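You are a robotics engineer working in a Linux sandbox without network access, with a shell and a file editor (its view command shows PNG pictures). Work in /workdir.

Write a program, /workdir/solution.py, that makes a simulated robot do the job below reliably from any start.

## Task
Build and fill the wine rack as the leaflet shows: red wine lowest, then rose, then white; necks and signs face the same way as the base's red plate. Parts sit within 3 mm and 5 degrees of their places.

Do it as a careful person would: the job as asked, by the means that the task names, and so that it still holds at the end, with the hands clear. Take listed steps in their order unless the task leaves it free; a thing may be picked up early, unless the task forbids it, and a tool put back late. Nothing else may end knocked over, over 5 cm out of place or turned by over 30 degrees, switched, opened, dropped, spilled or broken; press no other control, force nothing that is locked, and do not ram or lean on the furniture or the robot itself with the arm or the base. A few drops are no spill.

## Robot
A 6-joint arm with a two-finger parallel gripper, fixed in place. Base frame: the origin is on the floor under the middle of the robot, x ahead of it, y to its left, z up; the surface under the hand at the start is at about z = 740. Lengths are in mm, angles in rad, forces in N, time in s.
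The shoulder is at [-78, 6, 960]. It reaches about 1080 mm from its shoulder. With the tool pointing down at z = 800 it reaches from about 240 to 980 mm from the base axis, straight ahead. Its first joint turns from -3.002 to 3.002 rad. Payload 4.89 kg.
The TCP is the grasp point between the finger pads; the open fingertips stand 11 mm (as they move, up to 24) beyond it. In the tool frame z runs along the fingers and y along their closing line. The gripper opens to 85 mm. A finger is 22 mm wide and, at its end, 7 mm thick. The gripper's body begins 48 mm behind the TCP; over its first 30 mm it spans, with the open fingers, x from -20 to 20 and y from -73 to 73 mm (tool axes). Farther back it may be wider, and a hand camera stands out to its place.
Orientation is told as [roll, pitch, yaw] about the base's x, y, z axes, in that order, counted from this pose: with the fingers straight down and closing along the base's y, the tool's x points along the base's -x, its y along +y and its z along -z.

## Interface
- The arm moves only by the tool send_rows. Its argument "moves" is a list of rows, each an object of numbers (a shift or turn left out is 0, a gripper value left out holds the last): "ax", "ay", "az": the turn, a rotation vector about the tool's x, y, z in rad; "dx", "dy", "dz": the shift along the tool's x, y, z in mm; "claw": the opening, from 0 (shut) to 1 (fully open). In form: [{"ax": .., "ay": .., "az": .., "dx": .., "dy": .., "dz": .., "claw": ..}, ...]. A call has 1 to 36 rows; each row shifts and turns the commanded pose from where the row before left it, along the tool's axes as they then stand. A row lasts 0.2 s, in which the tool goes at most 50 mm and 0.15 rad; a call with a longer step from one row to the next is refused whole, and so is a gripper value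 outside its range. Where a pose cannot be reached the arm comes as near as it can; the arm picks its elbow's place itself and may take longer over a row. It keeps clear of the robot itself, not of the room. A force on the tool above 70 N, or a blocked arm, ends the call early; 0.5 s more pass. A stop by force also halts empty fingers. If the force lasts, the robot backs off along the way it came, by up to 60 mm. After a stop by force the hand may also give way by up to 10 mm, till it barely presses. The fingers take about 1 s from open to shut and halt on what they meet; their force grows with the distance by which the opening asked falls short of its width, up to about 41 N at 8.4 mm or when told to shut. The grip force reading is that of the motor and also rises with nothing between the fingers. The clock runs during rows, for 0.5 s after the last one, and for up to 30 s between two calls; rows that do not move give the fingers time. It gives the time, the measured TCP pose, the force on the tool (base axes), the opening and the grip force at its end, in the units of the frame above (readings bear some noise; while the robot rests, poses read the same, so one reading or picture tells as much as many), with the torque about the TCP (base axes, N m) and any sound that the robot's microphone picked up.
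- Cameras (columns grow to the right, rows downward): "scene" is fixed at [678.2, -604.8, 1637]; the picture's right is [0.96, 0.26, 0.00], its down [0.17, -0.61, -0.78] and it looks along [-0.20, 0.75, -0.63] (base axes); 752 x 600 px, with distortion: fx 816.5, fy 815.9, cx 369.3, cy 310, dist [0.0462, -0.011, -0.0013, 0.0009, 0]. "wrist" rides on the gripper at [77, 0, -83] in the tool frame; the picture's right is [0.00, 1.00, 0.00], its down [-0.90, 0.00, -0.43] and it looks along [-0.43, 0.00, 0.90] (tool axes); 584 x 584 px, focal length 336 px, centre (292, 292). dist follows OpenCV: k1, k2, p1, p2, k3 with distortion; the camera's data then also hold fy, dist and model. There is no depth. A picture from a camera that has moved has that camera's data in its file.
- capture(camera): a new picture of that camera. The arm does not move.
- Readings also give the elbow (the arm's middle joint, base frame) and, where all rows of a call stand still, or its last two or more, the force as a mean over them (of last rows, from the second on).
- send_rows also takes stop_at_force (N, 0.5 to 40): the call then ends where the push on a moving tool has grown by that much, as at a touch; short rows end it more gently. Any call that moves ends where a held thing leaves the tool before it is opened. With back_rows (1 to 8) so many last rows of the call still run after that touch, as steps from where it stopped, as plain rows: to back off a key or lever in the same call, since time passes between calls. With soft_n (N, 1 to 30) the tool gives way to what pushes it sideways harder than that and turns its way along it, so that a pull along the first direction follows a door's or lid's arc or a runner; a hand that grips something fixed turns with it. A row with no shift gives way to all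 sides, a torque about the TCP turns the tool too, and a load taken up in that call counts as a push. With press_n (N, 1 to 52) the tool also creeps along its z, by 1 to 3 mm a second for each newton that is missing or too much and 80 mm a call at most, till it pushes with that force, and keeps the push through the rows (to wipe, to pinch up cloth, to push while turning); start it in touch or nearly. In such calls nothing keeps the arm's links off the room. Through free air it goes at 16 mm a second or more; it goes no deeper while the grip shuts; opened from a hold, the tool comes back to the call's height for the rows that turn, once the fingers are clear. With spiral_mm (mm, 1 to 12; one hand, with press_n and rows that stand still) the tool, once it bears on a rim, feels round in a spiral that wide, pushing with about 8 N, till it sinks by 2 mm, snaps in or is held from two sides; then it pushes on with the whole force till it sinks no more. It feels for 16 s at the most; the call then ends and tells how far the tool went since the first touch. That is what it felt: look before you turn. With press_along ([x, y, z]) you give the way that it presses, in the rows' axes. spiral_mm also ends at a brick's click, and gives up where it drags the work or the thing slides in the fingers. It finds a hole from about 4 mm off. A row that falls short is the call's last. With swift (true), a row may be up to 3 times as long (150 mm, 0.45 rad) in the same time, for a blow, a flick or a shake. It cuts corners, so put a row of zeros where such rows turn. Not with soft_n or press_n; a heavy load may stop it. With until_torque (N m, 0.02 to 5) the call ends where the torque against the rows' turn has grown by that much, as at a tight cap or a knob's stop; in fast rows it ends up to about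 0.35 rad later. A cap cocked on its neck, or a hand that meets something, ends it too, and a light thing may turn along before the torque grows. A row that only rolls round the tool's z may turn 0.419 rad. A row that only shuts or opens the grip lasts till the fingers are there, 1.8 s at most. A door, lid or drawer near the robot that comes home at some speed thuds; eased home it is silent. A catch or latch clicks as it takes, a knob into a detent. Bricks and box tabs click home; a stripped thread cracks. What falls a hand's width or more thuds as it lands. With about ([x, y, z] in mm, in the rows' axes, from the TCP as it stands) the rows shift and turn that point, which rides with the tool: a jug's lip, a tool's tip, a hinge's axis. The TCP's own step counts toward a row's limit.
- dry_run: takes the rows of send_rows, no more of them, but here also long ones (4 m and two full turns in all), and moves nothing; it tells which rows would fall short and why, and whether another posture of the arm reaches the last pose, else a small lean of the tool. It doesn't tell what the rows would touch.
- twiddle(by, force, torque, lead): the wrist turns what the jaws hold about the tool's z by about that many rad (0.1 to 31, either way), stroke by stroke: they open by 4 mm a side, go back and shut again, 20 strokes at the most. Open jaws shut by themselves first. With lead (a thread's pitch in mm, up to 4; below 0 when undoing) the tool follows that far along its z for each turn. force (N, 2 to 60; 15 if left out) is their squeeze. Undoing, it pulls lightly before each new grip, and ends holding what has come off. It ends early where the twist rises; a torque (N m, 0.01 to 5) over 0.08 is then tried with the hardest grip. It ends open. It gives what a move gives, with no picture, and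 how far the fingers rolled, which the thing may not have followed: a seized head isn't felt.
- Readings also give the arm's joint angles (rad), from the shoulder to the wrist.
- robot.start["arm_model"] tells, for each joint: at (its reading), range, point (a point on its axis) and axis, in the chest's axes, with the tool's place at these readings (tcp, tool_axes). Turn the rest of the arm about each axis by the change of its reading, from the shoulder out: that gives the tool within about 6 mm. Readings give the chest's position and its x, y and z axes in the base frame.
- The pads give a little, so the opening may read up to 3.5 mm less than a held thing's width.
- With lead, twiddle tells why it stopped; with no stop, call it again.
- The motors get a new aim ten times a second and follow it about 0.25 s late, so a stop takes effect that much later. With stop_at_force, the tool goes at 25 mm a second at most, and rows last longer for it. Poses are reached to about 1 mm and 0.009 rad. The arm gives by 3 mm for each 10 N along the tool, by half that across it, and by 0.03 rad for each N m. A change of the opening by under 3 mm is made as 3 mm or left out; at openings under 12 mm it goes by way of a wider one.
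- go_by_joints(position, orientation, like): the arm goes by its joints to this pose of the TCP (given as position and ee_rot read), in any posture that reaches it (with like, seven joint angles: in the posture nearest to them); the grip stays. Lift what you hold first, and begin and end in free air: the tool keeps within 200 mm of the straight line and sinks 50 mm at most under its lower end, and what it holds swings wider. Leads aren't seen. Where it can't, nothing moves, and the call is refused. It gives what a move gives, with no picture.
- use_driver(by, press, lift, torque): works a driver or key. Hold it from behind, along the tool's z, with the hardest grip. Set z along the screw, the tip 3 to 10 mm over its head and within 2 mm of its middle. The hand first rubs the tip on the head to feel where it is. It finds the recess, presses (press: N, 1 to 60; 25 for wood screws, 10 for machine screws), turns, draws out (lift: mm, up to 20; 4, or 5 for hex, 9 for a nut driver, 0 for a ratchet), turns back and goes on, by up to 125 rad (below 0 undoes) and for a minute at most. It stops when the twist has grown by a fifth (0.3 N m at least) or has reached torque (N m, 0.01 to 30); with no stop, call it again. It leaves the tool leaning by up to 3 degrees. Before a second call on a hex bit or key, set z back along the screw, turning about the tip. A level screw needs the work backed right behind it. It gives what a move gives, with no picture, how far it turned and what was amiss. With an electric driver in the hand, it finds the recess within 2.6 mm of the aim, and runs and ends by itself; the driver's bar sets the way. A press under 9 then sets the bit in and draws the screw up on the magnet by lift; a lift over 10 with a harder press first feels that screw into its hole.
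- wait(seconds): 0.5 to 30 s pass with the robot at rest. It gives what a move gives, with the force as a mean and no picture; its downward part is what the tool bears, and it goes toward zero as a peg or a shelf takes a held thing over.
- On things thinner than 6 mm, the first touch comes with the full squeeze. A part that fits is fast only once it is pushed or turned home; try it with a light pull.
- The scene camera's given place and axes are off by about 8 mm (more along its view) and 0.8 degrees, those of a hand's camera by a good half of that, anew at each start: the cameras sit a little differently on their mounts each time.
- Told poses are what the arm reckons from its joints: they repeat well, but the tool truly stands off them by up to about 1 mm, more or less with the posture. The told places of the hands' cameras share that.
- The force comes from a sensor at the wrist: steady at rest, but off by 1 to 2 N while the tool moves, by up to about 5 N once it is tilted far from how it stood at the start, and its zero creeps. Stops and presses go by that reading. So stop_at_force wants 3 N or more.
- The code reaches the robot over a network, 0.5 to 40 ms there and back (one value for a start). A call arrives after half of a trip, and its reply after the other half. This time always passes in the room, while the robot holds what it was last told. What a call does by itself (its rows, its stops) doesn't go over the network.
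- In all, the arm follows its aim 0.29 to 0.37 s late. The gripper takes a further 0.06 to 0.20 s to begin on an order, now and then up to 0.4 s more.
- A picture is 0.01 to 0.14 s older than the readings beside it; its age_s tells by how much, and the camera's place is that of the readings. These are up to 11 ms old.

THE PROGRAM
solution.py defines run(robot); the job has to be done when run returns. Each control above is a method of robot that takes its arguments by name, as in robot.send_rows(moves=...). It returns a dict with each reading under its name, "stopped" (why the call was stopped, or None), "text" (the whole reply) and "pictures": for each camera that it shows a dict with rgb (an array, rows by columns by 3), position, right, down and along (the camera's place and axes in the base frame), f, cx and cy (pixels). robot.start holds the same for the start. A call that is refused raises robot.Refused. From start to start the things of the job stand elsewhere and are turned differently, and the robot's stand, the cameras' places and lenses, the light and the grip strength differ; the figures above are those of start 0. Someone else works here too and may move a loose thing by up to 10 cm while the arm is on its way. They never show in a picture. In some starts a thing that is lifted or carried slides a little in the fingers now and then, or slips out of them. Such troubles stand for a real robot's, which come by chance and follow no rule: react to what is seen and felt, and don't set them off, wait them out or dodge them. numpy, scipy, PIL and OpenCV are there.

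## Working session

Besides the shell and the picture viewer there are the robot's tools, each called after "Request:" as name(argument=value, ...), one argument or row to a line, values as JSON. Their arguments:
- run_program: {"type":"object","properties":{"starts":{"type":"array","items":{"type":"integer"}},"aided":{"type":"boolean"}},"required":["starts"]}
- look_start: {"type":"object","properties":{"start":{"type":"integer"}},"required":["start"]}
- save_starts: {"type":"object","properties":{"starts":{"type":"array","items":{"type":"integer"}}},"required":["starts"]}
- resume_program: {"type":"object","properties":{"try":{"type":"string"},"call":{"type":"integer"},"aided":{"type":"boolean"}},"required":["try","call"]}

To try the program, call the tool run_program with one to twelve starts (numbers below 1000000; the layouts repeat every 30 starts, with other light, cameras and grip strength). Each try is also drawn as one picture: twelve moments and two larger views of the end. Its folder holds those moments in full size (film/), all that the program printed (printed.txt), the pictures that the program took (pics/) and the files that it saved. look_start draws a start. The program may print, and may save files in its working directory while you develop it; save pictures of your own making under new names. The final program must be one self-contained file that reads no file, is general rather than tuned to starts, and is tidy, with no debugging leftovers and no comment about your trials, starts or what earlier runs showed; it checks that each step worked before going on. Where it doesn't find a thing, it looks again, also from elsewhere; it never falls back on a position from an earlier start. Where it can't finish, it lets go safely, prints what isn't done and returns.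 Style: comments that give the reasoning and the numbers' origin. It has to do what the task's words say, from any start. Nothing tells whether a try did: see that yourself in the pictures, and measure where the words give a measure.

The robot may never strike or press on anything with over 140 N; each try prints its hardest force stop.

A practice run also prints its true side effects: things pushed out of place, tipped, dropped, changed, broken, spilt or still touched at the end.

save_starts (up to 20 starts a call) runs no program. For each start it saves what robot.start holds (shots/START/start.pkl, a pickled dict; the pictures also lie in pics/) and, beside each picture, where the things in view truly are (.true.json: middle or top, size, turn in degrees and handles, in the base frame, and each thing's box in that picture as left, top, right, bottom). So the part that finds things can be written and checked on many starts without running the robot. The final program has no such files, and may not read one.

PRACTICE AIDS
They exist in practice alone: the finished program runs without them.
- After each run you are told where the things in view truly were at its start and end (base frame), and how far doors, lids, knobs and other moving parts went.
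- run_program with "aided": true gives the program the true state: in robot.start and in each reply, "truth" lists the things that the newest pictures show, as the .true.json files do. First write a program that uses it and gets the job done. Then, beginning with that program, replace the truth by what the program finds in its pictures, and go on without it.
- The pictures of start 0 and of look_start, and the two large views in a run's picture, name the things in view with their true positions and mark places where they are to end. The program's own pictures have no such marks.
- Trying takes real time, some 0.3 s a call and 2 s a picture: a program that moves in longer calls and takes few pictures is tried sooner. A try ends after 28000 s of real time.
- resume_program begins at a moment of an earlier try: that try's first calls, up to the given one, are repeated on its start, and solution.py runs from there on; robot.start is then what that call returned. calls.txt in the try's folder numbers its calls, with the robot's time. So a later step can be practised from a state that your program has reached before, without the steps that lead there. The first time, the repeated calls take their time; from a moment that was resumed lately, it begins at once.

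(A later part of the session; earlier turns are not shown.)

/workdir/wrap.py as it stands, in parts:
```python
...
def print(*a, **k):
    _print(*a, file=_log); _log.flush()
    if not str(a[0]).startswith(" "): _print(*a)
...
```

View /workdir/v/a.png

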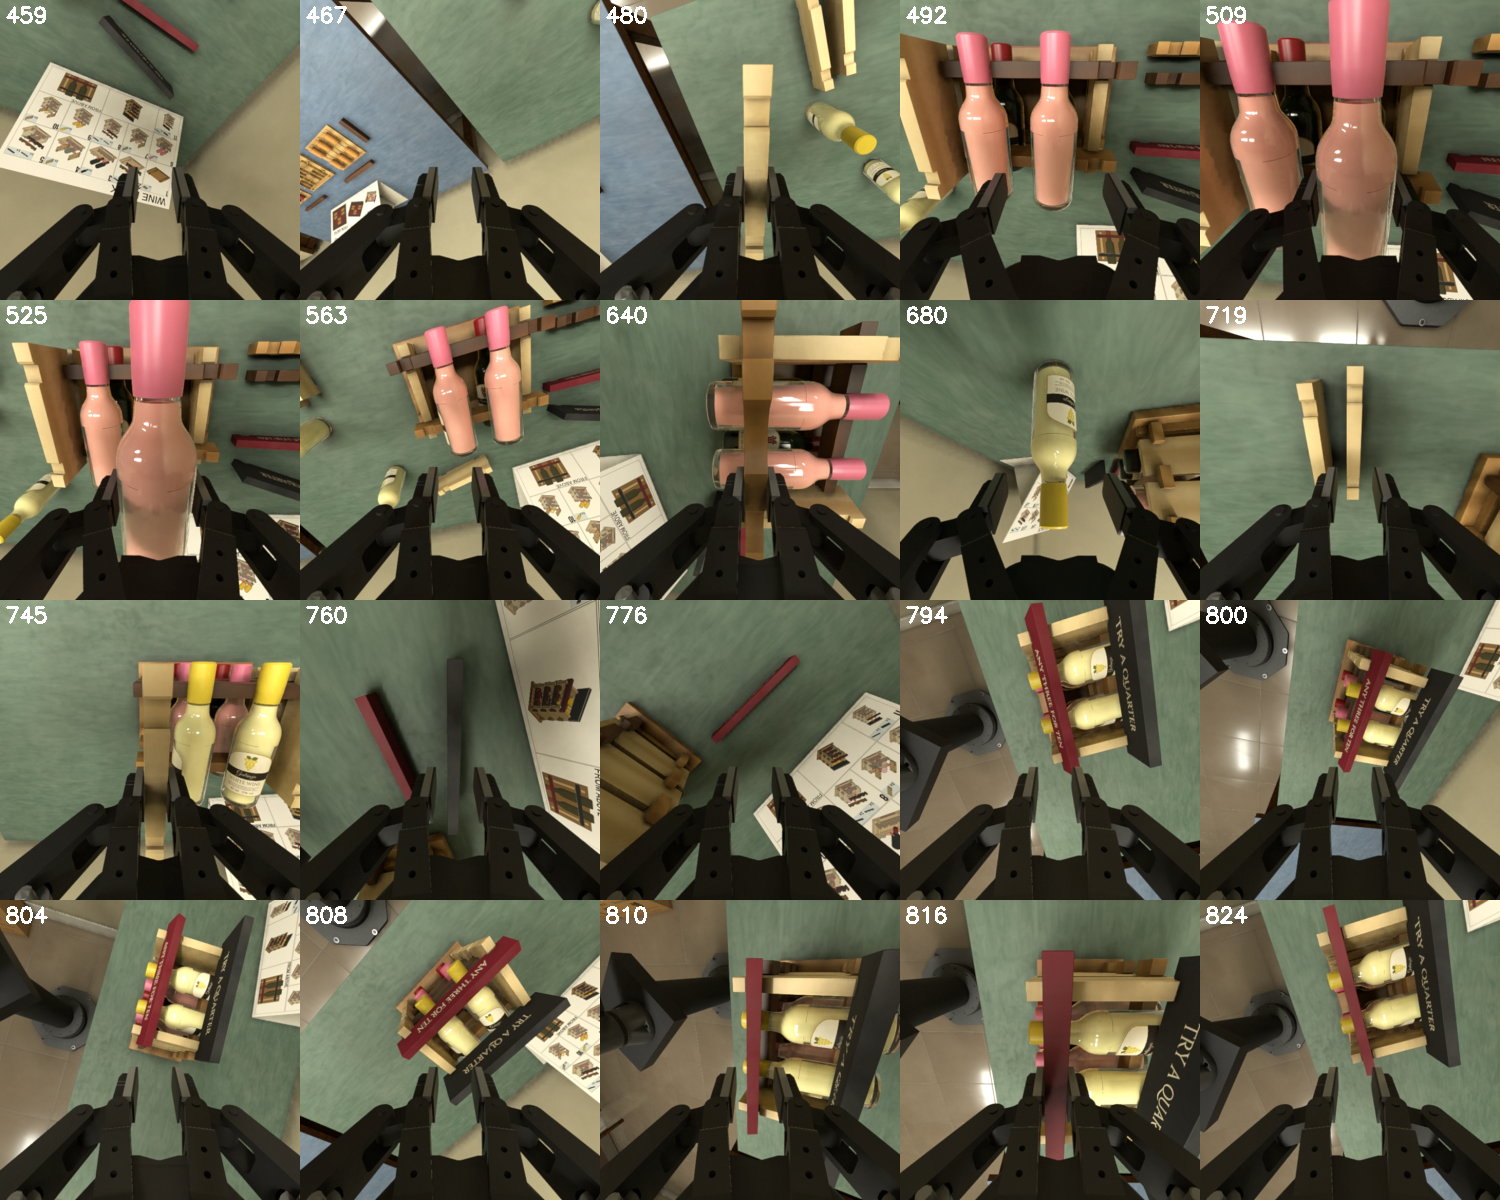

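```bash
cd /workdir && md5sum solution.py sol_final_b.py && wc -l solution.py && python -c "import ast;ast.parse(open('solution.py').read());print('ok')" && grep -nE "open\(|pickle|truth|DEV|\.save\(|imwrite" solution.py | head; ls runs | tail -5; cat fin.py; cat chk.py
```

```text
56138cc4e8500de916c99f9987871001  solution.py
56138cc4e8500de916c99f9987871001  sol_final_b.py
2548 solution.py
ok
031_start321
031_start322
031_start323
031_start324
031_start325
import sys,glob,cv2,numpy as np
ims=[]
for d in sorted(glob.glob(sys.argv[1])):
    f=sorted(glob.glob(d+'/film/*.png'))[-1]; im=cv2.imread(f)
    p=sorted(glob.glob(d+'/pics/*wrist*.png'))
    w=cv2.imread(p[-1])
    hsv=im[:,:752]
    a=cv2.resize(im[60:480,130:630],(440,370)); b=cv2.resize(w[0:440,50:534],(407,370))
    x=np.hstack([a,b]); x=np.clip(x*1.25,0,255).astype('u1'); cv2.putText(x,d.split('start')[1],(5,25),0,.8,(255,255,255),2); ims.append(x)
ims+=[ims[0]*0]*(-len(ims)%2)
cv2.imwrite('v/a.png',np.vstack([np.hstack(ims[i:i+2]) for i in range(0,len(ims),2)]))
import numpy as np
D={314:"364 500 -38|d 332 457 864,o 400 543 860,w 402 483 812,w 338 531 812,s 293 557 899,s 438 443 899,d 331 456 942,o 399 544 782,w 339 531 890,w 402 482 890,s 438 443 821,s 437 442 977,d 331 457 786,o 399 543 938,w 402 481 968",
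315:"417 458 51|d 460 423 786,o 374 493 782,w 435 495 812,w 385 433 812,s 360 387 899,s 359 387 821,d 460 423 942,o 374 493 860,w 385 432 890,w 435 495 890,s 475 529 899,s 475 529 821,d 460 423 864,o 375 492 938,w 436 494 968",
316:"345 586 -135|d 306 626 786,o 383 548 938,w 323 553 812,w 379 609 812,s 410 651 899,s 279 522 821,d 306 626 942,o 384 548 860,w 322 553 890,w 379 609 890,s 410 651 977,s 280 522 977,d 307 625 864,o 384 548 782,w 379 609 968",
317:"369 478 40|d 404 436 864,o 334 520 782,w 395 510 812,w 333 459 812,s 440 537 899,s 298 419 821,d 404 436 942,o 334 521 938,w 395 510 890,w 334 459 890,s 298 419 899,s 298 420 977,d 404 436 786,o 334 521 860,w 395 510 968",
318:"529 496 -30|d 503 448 786,o 557 543 938,w 499 522 812,w 569 483 812,s 450 541 899,s 450 541 977,d 502 448 864,o 557 543 860,w 568 482 890,w 498 522 890,s 610 450 977,s 610 450 821,d 503 447 942,o 557 543 782,w 499 522 968",
319:"417 446 -45|d 380 408 942,o 456 485 782,w 395 480 812,w 451 423 812,s 353 511 899,s 483 382 899,d 379 408 864,o 457 486 860,w 396 481 890,w 452 424 890,s 483 381 821,s 353 511 977,d 379 407 786,o 457 486 938,w 452 424 968",
320:"446 403 -178|d 444 458 786,o 448 349 782,w 486 396 812,w 406 394 812,s 355 401 899,s 539 405 977,d 445 459 864,o 449 349 860,w 407 394 890,w 487 396 890,s 356 401 977,s 539 406 899,d 446 459 942,o 449 349 938,w 488 396 968",
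321:"506 343 -121|d 459 372 942,o 553 315 860,w 534 373 812,w 492 305 812,s 459 264 977,s 554 422 899,d 460 371 864,o 553 315 782,w 493 305 890,w 535 373 890,s 554 422 977,s 459 264 899,d 459 371 786,o 554 315 938,w 493 305 968",
322:"431 425 -39|d 396 382 864,o 466 467 860,w 467 406 812,w 405 456 812,s 360 483 899,s 502 367 899,d 397 383 942,o 466 468 938,w 467 406 890,w 406 457 890,s 502 367 821,s 360 484 977,d 396 383 786,o 466 468 782,w 406 457 968",
323:"473 515 28|d 500 467 864,o 448 563 782,w 434 504 812,w 505 542 812,s 555 559 821,s 555 558 899,d 500 467 942,o 448 564 860,w 505 542 890,w 434 504 890,s 393 471 899,s 555 558 977,d 500 467 786,o 448 564 938,w 505 541 968",
324:"628 521 48|d 669 484 864,o 587 558 938,w 595 498 812,w 649 557 812,s 690 589 821,s 566 453 821,d 669 484 786,o 587 558 782,w 595 497 890,w 649 556 890,s 690 589 899,s 566 453 977,d 669 484 942,o 588 558 860,w 595 497 968",
325:"437 315 -35|d 405 270 786,o 468 360 782,w 409 344 812,w 474 298 812,s 513 262 977,s 362 368 977,d 406 270 942,o 469 360 938,w 409 345 890,w 475 300 890,s 362 368 899,s 513 263 899,d 406 270 864,o 469 361 860,w 408 343 968"}
P={'d':[(0,-55,786)],'o':[(0,55,782)],'w':[(40,8,812),(-40,8,812)],'s':[(92,0,821),(-92,0,821)]}
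for s,t in D.items():
    b,r=t.split('|'); x,y,a=map(float,b.split()); c,n=np.cos(np.radians(a)),np.sin(np.radians(a)); e=[]
    for it in r.split(','):
        k,*v=it.split(); v=np.array(v,float); l=np.array([c*(v[0]-x)+n*(v[1]-y),-n*(v[0]-x)+c*(v[1]-y),v[2]])
        e.append((min(np.linalg.norm(l-np.add(p,(0,0,78*j))) for p in P[k] for j in range(3)),it))
    print(s,round(max(e)[0],1),max(e)[1])
```

Request:
run_program(
  starts=[326,327,328,329,330,331,332,333,334,335,336,337],
  aided=false,
)

```text
start 326: the program ran to its end; ended at 1266 s after 558 calls; force stops 0; side effects: none; picture: runs/032_start326/film.png
truly, at the start (base frame, mm): rack base middle [480.0, 532.0, 758.0], turned -55.0 degrees; dark neck rail middle [210.0, 671.0, 762.0], turned -48.0 degrees; oak bottle rail middle [90.0, 565.0, 758.0], turned -46.0 degrees; red wine quarter bottle middle [419.0, 303.0, 834.0], turned 160.0 degrees; red wine quarter bottle middle [787.0, 93.0, 834.0], turned 78.0 degrees; pale side board middle [495.0, 261.0, 773.0], turned 48.0 degrees; pale side board middle [542.0, 240.0, 773.0], turned 50.0 degrees; dark neck rail middle [234.0, 706.0, 762.0], turned -44.0 degrees; oak bottle rail middle [129.0, 622.0, 758.0], turned -39.0 degrees; rose wine quarter bottle middle [630.0, 691.0, 834.0], turned 145.0 degrees; rose wine quarter bottle middle [730.0, 509.0, 834.0], turned -46.0 degrees; pale side board middle [571.0, 214.0, 773.0], turned 45.0 degrees; pale side board middle [604.0, 170.0, 773.0], turned 48.0 degrees; dark neck rail middle [250.0, 747.0, 762.0], turned -46.0 degrees; oak bottle rail middle [183.0, 629.0, 758.0], turned -45.0 degrees; white wine quarter bottle middle [683.0, 42.0, 834.0], turned -28.0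 degrees
truly, at the end (base frame, mm): rack base middle [480.0, 532.0, 758.0], turned -55.0 degrees; dark neck rail middle [435.0, 501.0, 786.0], turned 125.0 degrees; oak bottle rail middle [525.0, 565.0, 782.0], turned -55.0 degrees; red wine quarter bottle middle [463.0, 570.0, 812.0], turned 125.0 degrees; red wine quarter bottle middle [510.0, 505.0, 812.0], turned -54.0 degrees; pale side board middle [533.0, 458.0, 821.0], turned 36.0 degrees; pale side board middle [533.0, 458.0, 899.0], turned 35.0 degrees; dark neck rail middle [435.0, 502.0, 942.0], turned 125.0 degrees; oak bottle rail middle [525.0, 565.0, 938.0], turned -55.0 degrees; rose wine quarter bottle middle [463.0, 570.0, 890.0], turned -55.0 degrees; rose wine quarter bottle middle [509.0, 505.0, 890.0], turned 125.0 degrees; pale side board middle [427.0, 609.0, 899.0], turned 35.0 degrees; pale side board middle [533.0, 458.0, 977.0], turned 35.0 degrees; dark neck rail middle [435.0, 501.0, 864.0], turned 125.0 degrees; oak bottle rail middle [525.0, 565.0, 860.0], turned 125.0 degrees; white wine quarter bottle middle [462.0, 570.0, 968.0], turned -55.0 degrees
Setback: the arm was stopped: stopped in row 7: the held thing left the tool; the commanded pose is now the measured one.
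The oak rail has slipped out.
Setback: the rose wine has slid too far in the fingers.
Setback: there is no room to set the rose wine down.
The rack is built and filled.

start 327: the program ran to its end; ended at 969 s after 445 calls; force stops 0; side effects: none; picture: runs/032_start327/film.png
truly, at the start (base frame, mm): rack base middle [405.0, 572.0, 758.0], turned -36.0 degrees; dark neck rail middle [151.0, 822.0, 762.0], turned 148.0 degrees; oak bottle rail middle [111.0, 642.0, 758.0], turned -49.0 degrees; red wine quarter bottle middle [711.0, 139.0, 834.0], turned 113.0 degrees; red wine quarter bottle middle [808.0, 240.0, 834.0], turned 143.0 degrees; pale side board middle [469.0, 389.0, 773.0], turned 46.0 degrees; pale side board middle [490.0, 348.0, 773.0], turned 53.0 degrees; dark neck rail middle [583.0, 782.0, 762.0], turned -118.0 degrees; oak bottle rail middle [102.0, 720.0, 758.0], turned -49.0 degrees; rose wine quarter bottle middle [347.0, 385.0, 834.0], turned 100.0 degrees; rose wine quarter bottle middle [652.0, 487.0, 834.0], turned -176.0 degrees; pale side board middle [528.0, 305.0, 773.0], turned 47.0 degrees; pale side board middle [565.0, 277.0, 773.0], turned 52.0 degrees; dark neck rail middle [224.0, 861.0, 762.0], turned -49.0 degrees; oak bottle rail middle [131.0, 753.0, 758.0], turned -47.0 degrees; white wine quarter bottle middle [659.0, 653.0, 834.0], turned -3.0 degrees
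truly, at the end (base frame, mm): rack base middle [405.0, 572.0, 758.0], turned -36.0 degrees; dark neck rail middle [373.0, 527.0, 786.0], turned 145.0 degrees; oak bottle rail middle [437.0, 616.0, 782.0], turned 144.0 degrees; red wine quarter bottle middle [377.0, 601.0, 812.0], turned -36.0 degrees; red wine quarter bottle middle [442.0, 554.0, 812.0], turned -36.0 degrees; pale side board middle [480.0, 518.0, 977.0], turned 54.0 degrees; pale side board middle [330.0, 624.0, 977.0], turned 55.0 degrees; dark neck rail middle [373.0, 526.0, 942.0], turned 145.0 degrees; oak bottle rail middle [437.0, 616.0, 860.0], turned 145.0 degrees; rose wine quarter bottle middle [377.0, 601.0, 890.0], turned -36.0 degrees; rose wine quarter bottle middle [443.0, 555.0, 890.0], turned -35.0 degrees; pale side board middle [330.0, 624.0, 899.0], turned 54.0 degrees; pale side board middle [480.0, 518.0, 899.0], turned 55.0 degrees; dark neck rail middle [373.0, 526.0, 864.0], turned -35.0 degrees; oak bottle rail middle [436.0, 616.0, 938.0], turned -35.0 degrees; white wine quarter bottle middle [377.0, 601.0, 968.0], turned 145.0 degrees
Setback: the arm was stopped: stopped in row 9: the held thing left the tool; the commanded pose is now the measured one.
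The oak rail has slipped out.
The rack is built and filled.

start 328: the program ran to its end; ended at 960 s after 437 calls; force stops 0; side effects: none; picture: runs/032_start328/film.png
truly, at the start (base frame, mm): rack base middle [468.0, 565.0, 758.0], turned -134.0 degrees; dark neck rail middle [237.0, 713.0, 762.0], turned -45.0 degrees; oak bottle rail middle [204.0, 533.0, 758.0], turned -42.0 degrees; red wine quarter bottle middle [822.0, 244.0, 834.0], turned -147.0 degrees; red wine quarter bottle middle [945.0, 295.0, 834.0], turned -162.0 degrees; pale side board middle [495.0, 407.0, 773.0], turned 48.0 degrees; pale side board middle [551.0, 378.0, 773.0], turned 32.0 degrees; dark neck rail middle [255.0, 757.0, 762.0], turned -39.0 degrees; oak bottle rail middle [242.0, 561.0, 758.0], turned 133.0 degrees; rose wine quarter bottle middle [731.0, 635.0, 834.0], turned 11.0 degrees; rose wine quarter bottle middle [880.0, 489.0, 834.0], turned 164.0 degrees; pale side board middle [625.0, 299.0, 773.0], turned 49.0 degrees; pale side board middle [662.0, 242.0, 773.0], turned 43.0 degrees; dark neck rail middle [345.0, 795.0, 762.0], turned -46.0 degrees; oak bottle rail middle [229.0, 664.0, 758.0], turned -43.0 degrees; white wine quarter bottle middle [747.0, 55.0, 834.0], turned 30.0 degrees
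truly, at the end (base frame, mm): rack base middle [468.0, 565.0, 758.0], turned -134.0 degrees; dark neck rail middle [428.0, 604.0, 786.0], turned -134.0 degrees; oak bottle rail middle [507.0, 528.0, 782.0], turned -134.0 degrees; red wine quarter bottle middle [502.0, 589.0, 812.0], turned 41.0 degrees; red wine quarter bottle middle [446.0, 532.0, 812.0], turned 46.0 degrees; pale side board middle [404.0, 500.0, 977.0], turned -44.0 degrees; pale side board middle [531.0, 632.0, 899.0], turned -44.0 degrees; dark neck rail middle [428.0, 604.0, 864.0], turned -134.0 degrees; oak bottle rail middle [507.0, 528.0, 860.0], turned 46.0 degrees; rose wine quarter bottle middle [446.0, 531.0, 890.0], turned 46.0 degrees; rose wine quarter bottle middle [501.0, 589.0, 890.0], turned -134.0 degrees; pale side board middle [531.0, 632.0, 821.0], turned 136.0 degrees; pale side board middle [531.0, 632.0, 977.0], turned -44.0 degrees; dark neck rail middle [428.0, 604.0, 942.0], turned -134.0 degrees; oak bottle rail middle [507.0, 528.0, 938.0], turned -134.0 degrees; white wine quarter bottle middle [501.0, 589.0, 968.0], turned -137.0 degrees
The rack is built and filled.

start 329: the program ran to its end; ended at 1098 s after 507 calls; force stops 0; side effects: none; picture: runs/032_start329/film.png
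truly, at the start (base frame, mm): rack base middle [639.0, 668.0, 758.0], turned 48.0 degrees; dark neck rail middle [208.0, 682.0, 762.0], turned -46.0 degrees; oak bottle rail middle [85.0, 578.0, 758.0], turned -44.0 degrees; red wine quarter bottle middle [384.0, 369.0, 834.0], turned -145.0 degrees; red wine quarter bottle middle [792.0, 311.0, 834.0], turned 177.0 degrees; pale side board middle [446.0, 319.0, 773.0], turned 33.0 degrees; pale side board middle [495.0, 275.0, 773.0], turned 39.0 degrees; dark neck rail middle [220.0, 730.0, 762.0], turned -49.0 degrees; oak bottle rail middle [146.0, 604.0, 758.0], turned -48.0 degrees; rose wine quarter bottle middle [845.0, 512.0, 834.0], turned -150.0 degrees; rose wine quarter bottle middle [608.0, 408.0, 834.0], turned 90.0 degrees; pale side board middle [525.0, 230.0, 773.0], turned 45.0 degrees; pale side board middle [553.0, 198.0, 773.0], turned 53.0 degrees; dark neck rail middle [265.0, 770.0, 762.0], turned -47.0 degrees; oak bottle rail middle [142.0, 681.0, 758.0], turned -45.0 degrees; white wine quarter bottle middle [724.0, 415.0, 834.0], turned -123.0 degrees
truly, at the end (base frame, mm): rack base middle [558.0, 574.0, 758.0], turned 48.0 degrees; dark neck rail middle [600.0, 537.0, 942.0], turned -132.0 degrees; oak bottle rail middle [518.0, 610.0, 860.0], turned -131.0 degrees; red wine quarter bottle middle [579.0, 610.0, 812.0], turned -132.0 degrees; red wine quarter bottle middle [525.0, 550.0, 812.0], turned 48.0 degrees; pale side board middle [498.0, 504.0, 899.0], turned 139.0 degrees; pale side board middle [620.0, 642.0, 899.0], turned -42.0 degrees; dark neck rail middle [600.0, 537.0, 864.0], turned -132.0 degrees; oak bottle rail middle [518.0, 610.0, 782.0], turned -132.0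 degrees; rose wine quarter bottle middle [579.0, 609.0, 890.0], turned 49.0 degrees; rose wine quarter bottle middle [526.0, 549.0, 890.0], turned 47.0 degrees; pale side board middle [619.0, 642.0, 977.0], turned 138.0 degrees; pale side board middle [498.0, 505.0, 977.0], turned -42.0 degrees; dark neck rail middle [600.0, 537.0, 786.0], turned -132.0 degrees; oak bottle rail middle [518.0, 610.0, 938.0], turned -132.0 degrees; white wine quarter bottle middle [526.0, 549.0, 968.0], turned -132.0 degrees
The red wine does not sit well.
Setback: the arm was stopped: stopped in row 10: the held thing left the tool; the commanded pose is now the measured one.
The side board has slipped out.
Setback: the arm was stopped: stopped in row 5: the held thing left the tool; the commanded pose is now the measured one.
The black sign has slipped out.
The rack is built and filled.

start 330: the program ran to its end; ended at 847 s after 406 calls; force stops 0; side effects: none; picture: runs/032_start330/film.png
truly, at the start (base frame, mm): rack base middle [352.0, 521.0, 758.0], turned -131.0 degrees; dark neck rail middle [119.0, 625.0, 762.0], turned -42.0 degrees; oak bottle rail middle [44.0, 493.0, 758.0], turned -53.0 degrees; red wine quarter bottle middle [205.0, 374.0, 834.0], turned -144.0 degrees; red wine quarter bottle middle [497.0, 431.0, 834.0], turned -12.0 degrees; pale side board middle [432.0, 268.0, 773.0], turned 41.0 degrees; pale side board middle [432.0, 211.0, 773.0], turned 45.0 degrees; dark neck rail middle [136.0, 665.0, 762.0], turned -43.0 degrees; oak bottle rail middle [45.0, 561.0, 758.0], turned -45.0 degrees; rose wine quarter bottle middle [416.0, 357.0, 834.0], turned 137.0 degrees; rose wine quarter bottle middle [540.0, 347.0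, 834.0], turned 150.0 degrees; pale side board middle [486.0, 208.0, 773.0], turned 42.0 degrees; pale side board middle [518.0, 180.0, 773.0], turned 40.0 degrees; dark neck rail middle [161.0, 712.0, 762.0], turned -46.0 degrees; oak bottle rail middle [27.0, 654.0, 758.0], turned 137.0 degrees; white wine quarter bottle middle [735.0, 211.0, 834.0], turned 29.0 degrees
truly, at the end (base frame, mm): rack base middle [352.0, 521.0, 758.0], turned -131.0 degrees; dark neck rail middle [311.0, 558.0, 942.0], turned -131.0 degrees; oak bottle rail middle [394.0, 485.0, 782.0], turned -131.0 degrees; red wine quarter bottle middle [385.0, 546.0, 812.0], turned -131.0 degrees; red wine quarter bottle middle [332.0, 486.0, 812.0], turned -131.0 degrees; pale side board middle [292.0, 453.0, 977.0], turned -41.0 degrees; pale side board middle [413.0, 591.0, 977.0], turned -41.0 degrees; dark neck rail middle [311.0, 558.0, 864.0], turned -131.0 degrees; oak bottle rail middle [394.0, 486.0, 860.0], turned -131.0 degrees; rose wine quarter bottle middle [332.0, 487.0, 890.0], turned 49.0 degrees; rose wine quarter bottle middle [385.0, 547.0, 890.0], turned 49.0 degrees; pale side board middle [292.0, 453.0, 899.0], turned -41.0 degrees; pale side board middle [413.0, 592.0, 899.0], turned -41.0 degrees; dark neck rail middle [311.0, 557.0, 786.0], turned -131.0 degrees; oak bottle rail middle [394.0, 486.0, 938.0], turned 49.0 degrees; white wine quarter bottle middle [386.0, 547.0, 968.0], turned 49.0 degrees
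The rack is built and filled.

start 331: the program ran to its end; ended at 1023 s after 486 calls; force stops 0; side effects: none; picture: runs/032_start331/film.png
truly, at the start (base frame, mm): rack base middle [312.0, 459.0, 758.0], turned -146.0 degrees; dark neck rail middle [151.0, 532.0, 762.0], turned 44.0 degrees; red wine quarter bottle middle [476.0, 566.0, 834.0], turned -130.0 degrees; red wine quarter bottle middle [699.0, 273.0, 834.0], turned -53.0 degrees; pale side board middle [363.0, 287.0, 773.0], turned 50.0 degrees; pale side board middle [401.0, 249.0, 773.0], turned 52.0 degrees; dark neck rail middle [107.0, 694.0, 762.0], turned -45.0 degrees; rose wine quarter bottle middle [600.0, 564.0, 834.0], turned -145.0 degrees; rose wine quarter bottle middle [467.0, 379.0, 834.0], turned 40.0 degrees; pale side board middle [429.0, 214.0, 773.0], turned 45.0 degrees; pale side board middle [465.0, 188.0, 773.0], turned 52.0 degrees; dark neck rail middle [135.0, 738.0, 762.0], turned -43.0 degrees; oak bottle rail middle [195.0, 532.0, 758.0], turned 45.0 degrees; white wine quarter bottle middle [544.0, 50.0, 834.0], turned 79.0 degrees; white wine quarter bottle middle [634.0, 130.0, 834.0], turned 76.0 degrees; pale side board middle [489.0, 138.0, 773.0], turned 44.0 degrees
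truly, at the end (base frame, mm): rack base middle [312.0, 459.0, 758.0], turned -146.0 degrees; dark neck rail middle [280.0, 504.0, 942.0], turned 35.0 degrees; oak bottle rail middle [343.0, 414.0, 782.0], turned -145.0 degrees; red wine quarter bottle middle [283.0, 429.0, 812.0], turned -145.0 degrees; red wine quarter bottle middle [350.0, 474.0, 812.0], turned -145.0 degrees; pale side board middle [387.0, 511.0, 821.0], turned 125.0 degrees; pale side board middle [236.0, 406.0, 821.0], turned 125.0 degrees; dark neck rail middle [281.0, 504.0, 786.0], turned -145.0 degrees; oak bottle rail middle [343.0, 414.0, 860.0], turned 35.0 degrees; rose wine quarter bottle middle [349.0, 475.0, 890.0], turned -145.0 degrees; rose wine quarter bottle middle [284.0, 428.0, 890.0], turned 35.0 degrees; pale side board middle [387.0, 511.0, 899.0], turned 125.0 degrees; pale side board middle [236.0, 407.0, 899.0], turned 125.0 degrees; dark neck rail middle [280.0, 504.0, 864.0], turned -145.0 degrees; oak bottle rail middle [343.0, 414.0, 938.0], turned 35.0 degrees; white wine quarter bottle middle [283.0, 430.0, 968.0], turned -147.0 degrees
Setback: the arm was stopped: stopped in row 7: the held thing left the tool; the commanded pose is now the measured one.
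The dark rail has slipped out.
Setback: the arm was stopped: stopped in row 7: the held thing left the tool; the commanded pose is now the measured one.
The oak rail has slipped out.
The rose wine does not sit well.
Setback: there is no way to the white wine.
The rack is built and filled.

start 332: the program ran to its end; ended at 868 s after 413 calls; force stops 0; side effects: none; picture: runs/032_start332/film.png
truly, at the start (base frame, mm): rack base middle [467.0, 451.0, 758.0], turned -39.0 degrees; dark neck rail middle [213.0, 606.0, 762.0], turned -46.0 degrees; oak bottle rail middle [148.0, 449.0, 758.0], turned -50.0 degrees; red wine quarter bottle middle [373.0, 226.0, 834.0], turned -133.0 degrees; red wine quarter bottle middle [650.0, 523.0, 834.0], turned 62.0 degrees; pale side board middle [512.0, 212.0, 773.0], turned 42.0 degrees; pale side board middle [560.0, 180.0, 773.0], turned 47.0 degrees; dark neck rail middle [248.0, 627.0, 762.0], turned -43.0 degrees; oak bottle rail middle [138.0, 550.0, 758.0], turned -43.0 degrees; rose wine quarter bottle middle [837.0, 61.0, 834.0], turned -78.0 degrees; rose wine quarter bottle middle [716.0, 452.0, 834.0], turned -127.0 degrees; pale side board middle [564.0, 117.0, 773.0], turned 45.0 degrees; pale side board middle [613.0, 103.0, 773.0], turned 44.0 degrees; dark neck rail middle [267.0, 674.0, 762.0], turned -50.0 degrees; oak bottle rail middle [197.0, 574.0, 758.0], turned -46.0 degrees; white wine quarter bottle middle [686.0, 285.0, 834.0], turned 6.0 degrees
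truly, at the end (base frame, mm): rack base middle [467.0, 451.0, 758.0], turned -39.0 degrees; dark neck rail middle [432.0, 408.0, 942.0], turned -39.0 degrees; oak bottle rail middle [502.0, 493.0, 860.0], turned -39.0 degrees; red wine quarter bottle middle [503.0, 432.0, 812.0], turned -39.0 degrees; red wine quarter bottle middle [441.0, 483.0, 812.0], turned -39.0 degrees; pale side board middle [538.0, 393.0, 821.0], turned -129.0 degrees; pale side board middle [396.0, 509.0, 821.0], turned 51.0 degrees; dark neck rail middle [433.0, 408.0, 864.0], turned -39.0 degrees; oak bottle rail middle [502.0, 494.0, 782.0], turned 141.0 degrees; rose wine quarter bottle middle [441.0, 482.0, 890.0], turned 141.0 degrees; rose wine quarter bottle middle [504.0, 433.0, 890.0], turned -39.0 degrees; pale side board middle [395.0, 509.0, 899.0], turned 51.0 degrees; pale side board middle [538.0, 393.0, 977.0], turned 51.0 degrees; dark neck rail middle [432.0, 408.0, 786.0], turned -39.0 degrees; oak bottle rail middle [501.0, 493.0, 938.0], turned -39.0 degrees; white wine quarter bottle middle [503.0, 431.0, 968.0], turned 141.0 degrees
The rack is built and filled.

start 333: the program ran to its end; ended at 1438 s after 747 calls; force stops 0; side effects: none; picture: runs/032_start333/film.png
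truly, at the start (base frame, mm): rack base middle [536.0, 536.0, 758.0], turned 50.0 degrees; dark neck rail middle [248.0, 691.0, 762.0], turned -48.0 degrees; oak bottle rail middle [170.0, 579.0, 758.0], turned -42.0 degrees; red wine quarter bottle middle [430.0, 303.0, 834.0], turned -126.0 degrees; red wine quarter bottle middle [813.0, 282.0, 834.0], turned -34.0 degrees; pale side board middle [625.0, 388.0, 773.0], turned 58.0 degrees; pale side board middle [644.0, 275.0, 773.0], turned 39.0 degrees; dark neck rail middle [300.0, 713.0, 762.0], turned -45.0 degrees; oak bottle rail middle [244.0, 577.0, 758.0], turned -41.0 degrees; rose wine quarter bottle middle [924.0, 465.0, 834.0], turned -117.0 degrees; rose wine quarter bottle middle [725.0, 652.0, 834.0], turned 133.0 degrees; pale side board middle [674.0, 240.0, 773.0], turned 42.0 degrees; pale side board middle [669.0, 165.0, 773.0], turned 48.0 degrees; dark neck rail middle [362.0, 717.0, 762.0], turned -43.0 degrees; oak bottle rail middle [254.0, 629.0, 758.0], turned -45.0 degrees; white wine quarter bottle middle [816.0, 10.0, 834.0], turned 108.0 degrees
truly, at the end (base frame, mm): rack base middle [536.0, 535.0, 758.0], turned 50.0 degrees; dark neck rail middle [248.0, 691.0, 762.0], turned -48.0 degrees; oak bottle rail middle [494.0, 571.0, 782.0], turned -130.0 degrees; red wine quarter bottle middle [553.0, 574.0, 812.0], turned 50.0 degrees; red wine quarter bottle middle [502.0, 512.0, 812.0], turned -130.0 degrees; pale side board middle [615.0, 308.0, 773.0], turned 30.0 degrees; pale side board middle [920.0, 188.0, 773.0], turned 150.0 degrees; dark neck rail middle [300.0, 713.0, 762.0], turned -45.0 degrees; oak bottle rail middle [244.0, 577.0, 758.0], turned -41.0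 degrees; rose wine quarter bottle middle [924.0, 465.0, 834.0], turned -117.0 degrees; rose wine quarter bottle middle [725.0, 652.0, 834.0], turned 133.0 degrees; pale side board middle [674.0, 240.0, 773.0], turned 42.0 degrees; pale side board middle [669.0, 165.0, 773.0], turned 48.0 degrees; dark neck rail middle [578.0, 500.0, 786.0], turned -130.0 degrees; oak bottle rail middle [254.0, 629.0, 758.0], turned -45.0 degrees; white wine quarter bottle middle [816.0, 10.0, 834.0], turned 108.0 degrees
The red wine does not sit well.
The red wine does not sit well.
The red wine does not sit well.
The red wine does not sit well.
The red wine does not sit well.
The red wine does not sit well.
The red wine does not sit well.
Setback: the side board does not go home.
Setback: the side board does not go home.
The red wine does not sit well.
The red wine does not sit well.
The red wine does not sit well.
The red wine does not sit well.
The red wine does not sit well.
The red wine does not sit well.
The red wine does not sit well.
The red wine does not sit well.
Setback: the side board does not go home.
The red wine does not sit well.
The red wine does not sit well.
Setback: the side board does not go home.
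The red wine does not sit well.
The red wine does not sit well.
The red wine does not sit well.
The red wine does not sit well.
The red wine does not sit well.
The red wine does not sit well.
The red wine does not sit well.
Stopped, as too many tries have failed. Not done: red wine, red wine, side board, side board, oak rail, dark rail, rose wine, rose wine, side board, side board, oak rail, dark rail, white wine, white wine, side board, side board, black sign, red sign.

start 334: the program ran to its end; ended at 1446 s after 627 calls; force stops 0; side effects: none; picture: runs/032_start334/film.png
truly, at the start (base frame, mm): rack base middle [415.0, 598.0, 758.0], turned -37.0 degrees; dark neck rail middle [159.0, 859.0, 762.0], turned -46.0 degrees; oak bottle rail middle [100.0, 728.0, 758.0], turned -44.0 degrees; red wine quarter bottle middle [739.0, 434.0, 834.0], turned -69.0 degrees; red wine quarter bottle middle [842.0, 301.0, 834.0], turned -61.0 degrees; pale side board middle [490.0, 421.0, 773.0], turned 55.0 degrees; pale side board middle [544.0, 394.0, 773.0], turned 50.0 degrees; dark neck rail middle [255.0, 834.0, 762.0], turned -49.0 degrees; oak bottle rail middle [145.0, 740.0, 758.0], turned -49.0 degrees; rose wine quarter bottle middle [388.0, 414.0, 834.0], turned -46.0 degrees; rose wine quarter bottle middle [644.0, 558.0, 834.0], turned -169.0 degrees; pale side board middle [572.0, 354.0, 773.0], turned 50.0 degrees; pale side board middle [605.0, 327.0, 773.0], turned 42.0 degrees; dark neck rail middle [416.0, 890.0, 762.0], turned -41.0 degrees; oak bottle rail middle [176.0, 785.0, 758.0], turned -44.0 degrees; white wine quarter bottle middle [743.0, 635.0, 834.0], turned 119.0 degrees
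truly, at the end (base frame, mm): rack base middle [415.0, 598.0, 758.0], turned -37.0 degrees; dark neck rail middle [381.0, 553.0, 864.0], turned 143.0 degrees; oak bottle rail middle [448.0, 641.0, 782.0], turned 143.0 degrees; red wine quarter bottle middle [451.0, 580.0, 812.0], turned -37.0 degrees; red wine quarter bottle middle [387.0, 628.0, 812.0], turned 143.0 degrees; pale side board middle [488.0, 541.0, 899.0], turned 53.0 degrees; pale side board middle [488.0, 542.0, 821.0], turned 53.0 degrees; dark neck rail middle [381.0, 554.0, 786.0], turned -37.0 degrees; oak bottle rail middle [448.0, 641.0, 860.0], turned -37.0 degrees; rose wine quarter bottle middle [452.0, 579.0, 890.0], turned -36.0 degrees; rose wine quarter bottle middle [388.0, 627.0, 890.0], turned -37.0 degrees; pale side board middle [488.0, 542.0, 977.0], turned 53.0 degrees; pale side board middle [342.0, 653.0, 977.0], turned -127.0 degrees; dark neck rail middle [381.0, 554.0, 942.0], turned 143.0 degrees; oak bottle rail middle [448.0, 641.0, 938.0], turned 143.0 degrees; white wine quarter bottle middle [388.0, 628.0, 968.0], turned -37.0 degrees
Setback: the arm was stopped: stopped in row 7: the held thing left the tool; the commanded pose is now the measured one.
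The red wine has slipped out.
Setback: the arm was stopped: stopped in row 4: the held thing left the tool; the commanded pose is now the measured one.
The red wine does not sit well.
The rose wine does not sit well.
The rose wine does not sit well.
The white wine does not sit well.
The rack is built and filled.

start 335: the program ran to its end; ended at 953 s after 440 calls; force stops 0; side effects: none; picture: runs/032_start335/film.png
truly, at the start (base frame, mm): rack base middle [374.0, 399.0, 758.0], turned -126.0 degrees; dark neck rail middle [133.0, 648.0, 762.0], turned -34.0 degrees; oak bottle rail middle [90.0, 483.0, 758.0], turned -46.0 degrees; red wine quarter bottle middle [788.0, 106.0, 834.0], turned 165.0 degrees; red wine quarter bottle middle [651.0, 0.0, 834.0], turned 78.0 degrees; pale side board middle [483.0, 312.0, 773.0], turned 45.0 degrees; pale side board middle [506.0, 223.0, 773.0], turned 37.0 degrees; dark neck rail middle [230.0, 642.0, 762.0], turned -48.0 degrees; oak bottle rail middle [143.0, 555.0, 758.0], turned -47.0 degrees; rose wine quarter bottle middle [703.0, 506.0, 834.0], turned 171.0 degrees; rose wine quarter bottle middle [535.0, 561.0, 834.0], turned 97.0 degrees; pale side board middle [525.0, 156.0, 773.0], turned 42.0 degrees; pale side board middle [580.0, 142.0, 773.0], turned 46.0 degrees; dark neck rail middle [243.0, 700.0, 762.0], turned -47.0 degrees; oak bottle rail middle [123.0, 521.0, 758.0], turned -46.0 degrees; white wine quarter bottle middle [607.0, 323.0, 834.0], turned -61.0 degrees
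truly, at the end (base frame, mm): rack base middle [374.0, 399.0, 758.0], turned -126.0 degrees; oak bottle rail middle [418.0, 366.0, 782.0], turned 54.0 degrees; red wine quarter bottle middle [357.0, 362.0, 812.0], turned -126.0 degrees; red wine quarter bottle middle [405.0, 426.0, 812.0], turned -126.0 degrees; pale side board middle [320.0, 325.0, 977.0], turned -37.0 degrees; pale side board middle [320.0, 324.0, 821.0], turned 144.0 degrees; oak bottle rail middle [418.0, 367.0, 860.0], turned 54.0 degrees; rose wine quarter bottle middle [404.0, 427.0, 890.0], turned -126.0 degrees; rose wine quarter bottle middle [358.0, 361.0, 890.0], turned -126.0 degrees; pale side board middle [428.0, 473.0, 821.0], turned -36.0 degrees; pale side board middle [320.0, 325.0, 899.0], turned -36.0 degrees; oak bottle rail middle [418.0, 366.0, 938.0], turned 54.0 degrees; white wine quarter bottle middle [405.0, 426.0, 968.0], turned 54.0 degrees; white wine quarter bottle middle [357.0, 362.0, 968.0], turned 54.0 degrees; pale side board middle [429.0, 473.0, 977.0], turned 143.0 degrees; pale side board middle [429.0, 473.0, 899.0], turned 144.0 degrees
Setback: the grip on the dark rail failed.
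The rack is built and filled.

start 336: the program ran to its end; ended at 933 s after 425 calls; force stops 0; side effects: none; picture: runs/032_start336/film.png
truly, at the start (base frame, mm): rack base middle [598.0, 474.0, 758.0], turned 72.0 degrees; dark neck rail middle [347.0, 654.0, 762.0], turned -45.0 degrees; oak bottle rail middle [229.0, 574.0, 758.0], turned -45.0 degrees; red wine quarter bottle middle [840.0, 392.0, 834.0], turned 132.0 degrees; red wine quarter bottle middle [782.0, 592.0, 834.0], turned 85.0 degrees; pale side board middle [640.0, 282.0, 773.0], turned 47.0 degrees; pale side board middle [691.0, 267.0, 773.0], turned 46.0 degrees; dark neck rail middle [363.0, 704.0, 762.0], turned -38.0 degrees; oak bottle rail middle [282.0, 619.0, 758.0], turned -46.0 degrees; rose wine quarter bottle middle [851.0, 23.0, 834.0], turned 116.0 degrees; rose wine quarter bottle middle [1028.0, 495.0, 834.0], turned -152.0 degrees; pale side board middle [742.0, 251.0, 773.0], turned 46.0 degrees; pale side board middle [770.0, 213.0, 773.0], turned 36.0 degrees; dark neck rail middle [425.0, 723.0, 762.0], turned -50.0 degrees; oak bottle rail middle [325.0, 629.0, 758.0], turned -45.0 degrees; white wine quarter bottle middle [902.0, 212.0, 834.0], turned -8.0 degrees
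truly, at the end (base frame, mm): rack base middle [598.0, 474.0, 758.0], turned 72.0 degrees; dark neck rail middle [652.0, 458.0, 942.0], turned -108.0 degrees; oak bottle rail middle [546.0, 490.0, 782.0], turned -108.0 degrees; red wine quarter bottle middle [603.0, 514.0, 812.0], turned 72.0 degrees; red wine quarter bottle middle [579.0, 438.0, 812.0], turned 72.0 degrees; pale side board middle [627.0, 562.0, 899.0], turned 162.0 degrees; pale side board middle [626.0, 562.0, 821.0], turned -18.0 degrees; dark neck rail middle [651.0, 457.0, 864.0], turned -108.0 degrees; oak bottle rail middle [546.0, 491.0, 860.0], turned -108.0 degrees; rose wine quarter bottle middle [603.0, 515.0, 890.0], turned 72.0 degrees; rose wine quarter bottle middle [579.0, 439.0, 890.0], turned 72.0 degrees; pale side board middle [627.0, 562.0, 977.0], turned -17.0 degrees; pale side board middle [571.0, 387.0, 977.0], turned 163.0 degrees; dark neck rail middle [650.0, 457.0, 786.0], turned -108.0 degrees; oak bottle rail middle [547.0, 491.0, 938.0], turned -108.0 degrees; white wine quarter bottle middle [604.0, 515.0, 968.0], turned -108.0 degrees
Setback: there is no way to set the rose wine down.
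The rack is built and filled.

start 337: the program ran to its end; ended at 1112 s after 496 calls; force stops 0; side effects: none; picture: runs/032_start337/film.png
truly, at the start (base frame, mm): rack base middle [412.0, 558.0, 758.0], turned -46.0 degrees; dark neck rail middle [217.0, 734.0, 762.0], turned -45.0 degrees; oak bottle rail middle [115.0, 627.0, 758.0], turned -37.0 degrees; red wine quarter bottle middle [354.0, 405.0, 834.0], turned 0.0 degrees; red wine quarter bottle middle [645.0, 148.0, 834.0], turned -54.0 degrees; pale side board middle [474.0, 389.0, 773.0], turned 37.0 degrees; pale side board middle [521.0, 363.0, 773.0], turned 40.0 degrees; dark neck rail middle [213.0, 800.0, 762.0], turned -45.0 degrees; oak bottle rail middle [97.0, 731.0, 758.0], turned -45.0 degrees; rose wine quarter bottle middle [738.0, 636.0, 834.0], turned 96.0 degrees; rose wine quarter bottle middle [487.0, 696.0, 834.0], turned -144.0 degrees; pale side board middle [563.0, 335.0, 773.0], turned 42.0 degrees; pale side board middle [578.0, 293.0, 773.0], turned 45.0 degrees; dark neck rail middle [271.0, 816.0, 762.0], turned -43.0 degrees; oak bottle rail middle [135.0, 754.0, 758.0], turned 136.0 degrees; white wine quarter bottle middle [782.0, 316.0, 834.0], turned -28.0 degrees
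truly, at the end (base frame, mm): rack base middle [412.0, 558.0, 758.0], turned -46.0 degrees; dark neck rail middle [373.0, 520.0, 942.0], turned -46.0 degrees; oak bottle rail middle [451.0, 596.0, 782.0], turned 134.0 degrees; red wine quarter bottle middle [389.0, 592.0, 812.0], turned 134.0 degrees; red wine quarter bottle middle [446.0, 535.0, 812.0], turned 134.0 degrees; pale side board middle [476.0, 492.0, 899.0], turned 44.0 degrees; pale side board middle [476.0, 492.0, 821.0], turned 45.0 degrees; dark neck rail middle [372.0, 519.0, 864.0], turned -46.0 degrees; oak bottle rail middle [451.0, 597.0, 860.0], turned 134.0 degrees; rose wine quarter bottle middle [389.0, 592.0, 890.0], turned -46.0 degrees; rose wine quarter bottle middle [445.0, 535.0, 890.0], turned 134.0 degrees; pale side board middle [476.0, 493.0, 977.0], turned 44.0 degrees; pale side board middle [348.0, 624.0, 977.0], turned 44.0 degrees; dark neck rail middle [373.0, 519.0, 786.0], turned 134.0 degrees; oak bottle rail middle [452.0, 597.0, 938.0], turned -46.0 degrees; white wine quarter bottle middle [389.0, 592.0, 968.0], turned 134.0 degrees
The rack is built and filled.
```

```bash
cd /workdir; ls src; wc -l src/*; cat fin.sh mk.sh; ls runs/032_start333/pics | wc -l; grep -n "does not sit well" -r src
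```

```text
00_head.py
10_kin.py
20_parts.py
30_view.py
40_fit.py
50_find.py
55_hunt.py
60_arm.py
70_space.py
80_look.py
85_plan.py
90_job.py
    87 src/00_head.py
    63 src/10_kin.py
   200 src/20_parts.py
   160 src/30_view.py
   168 src/40_fit.py
   263 src/50_find.py
   219 src/55_hunt.py
   118 src/60_arm.py
   173 src/70_space.py
   289 src/80_look.py
   548 src/85_plan.py
   275 src/90_job.py
  2563 total
cd /workdir; cat src/*.py | grep -v '#DEV' | python -c "
import sys,re
s=sys.stdin.read()
s=re.sub(r'\n{4,}','\n\n\n',s).rstrip()+'\n'
open('solution.py','w').write(s); compile(s,'solution.py','exec')"
cd /workdir; cat src/*.py wrap.py $1 > solution.py; python -m pyflakes solution.py 2>/dev/null; python -c "import ast;ast.parse(open('solution.py').read())"
474
src/80_look.py:258:                print(f"The {part.kind} does not sit well.")
```

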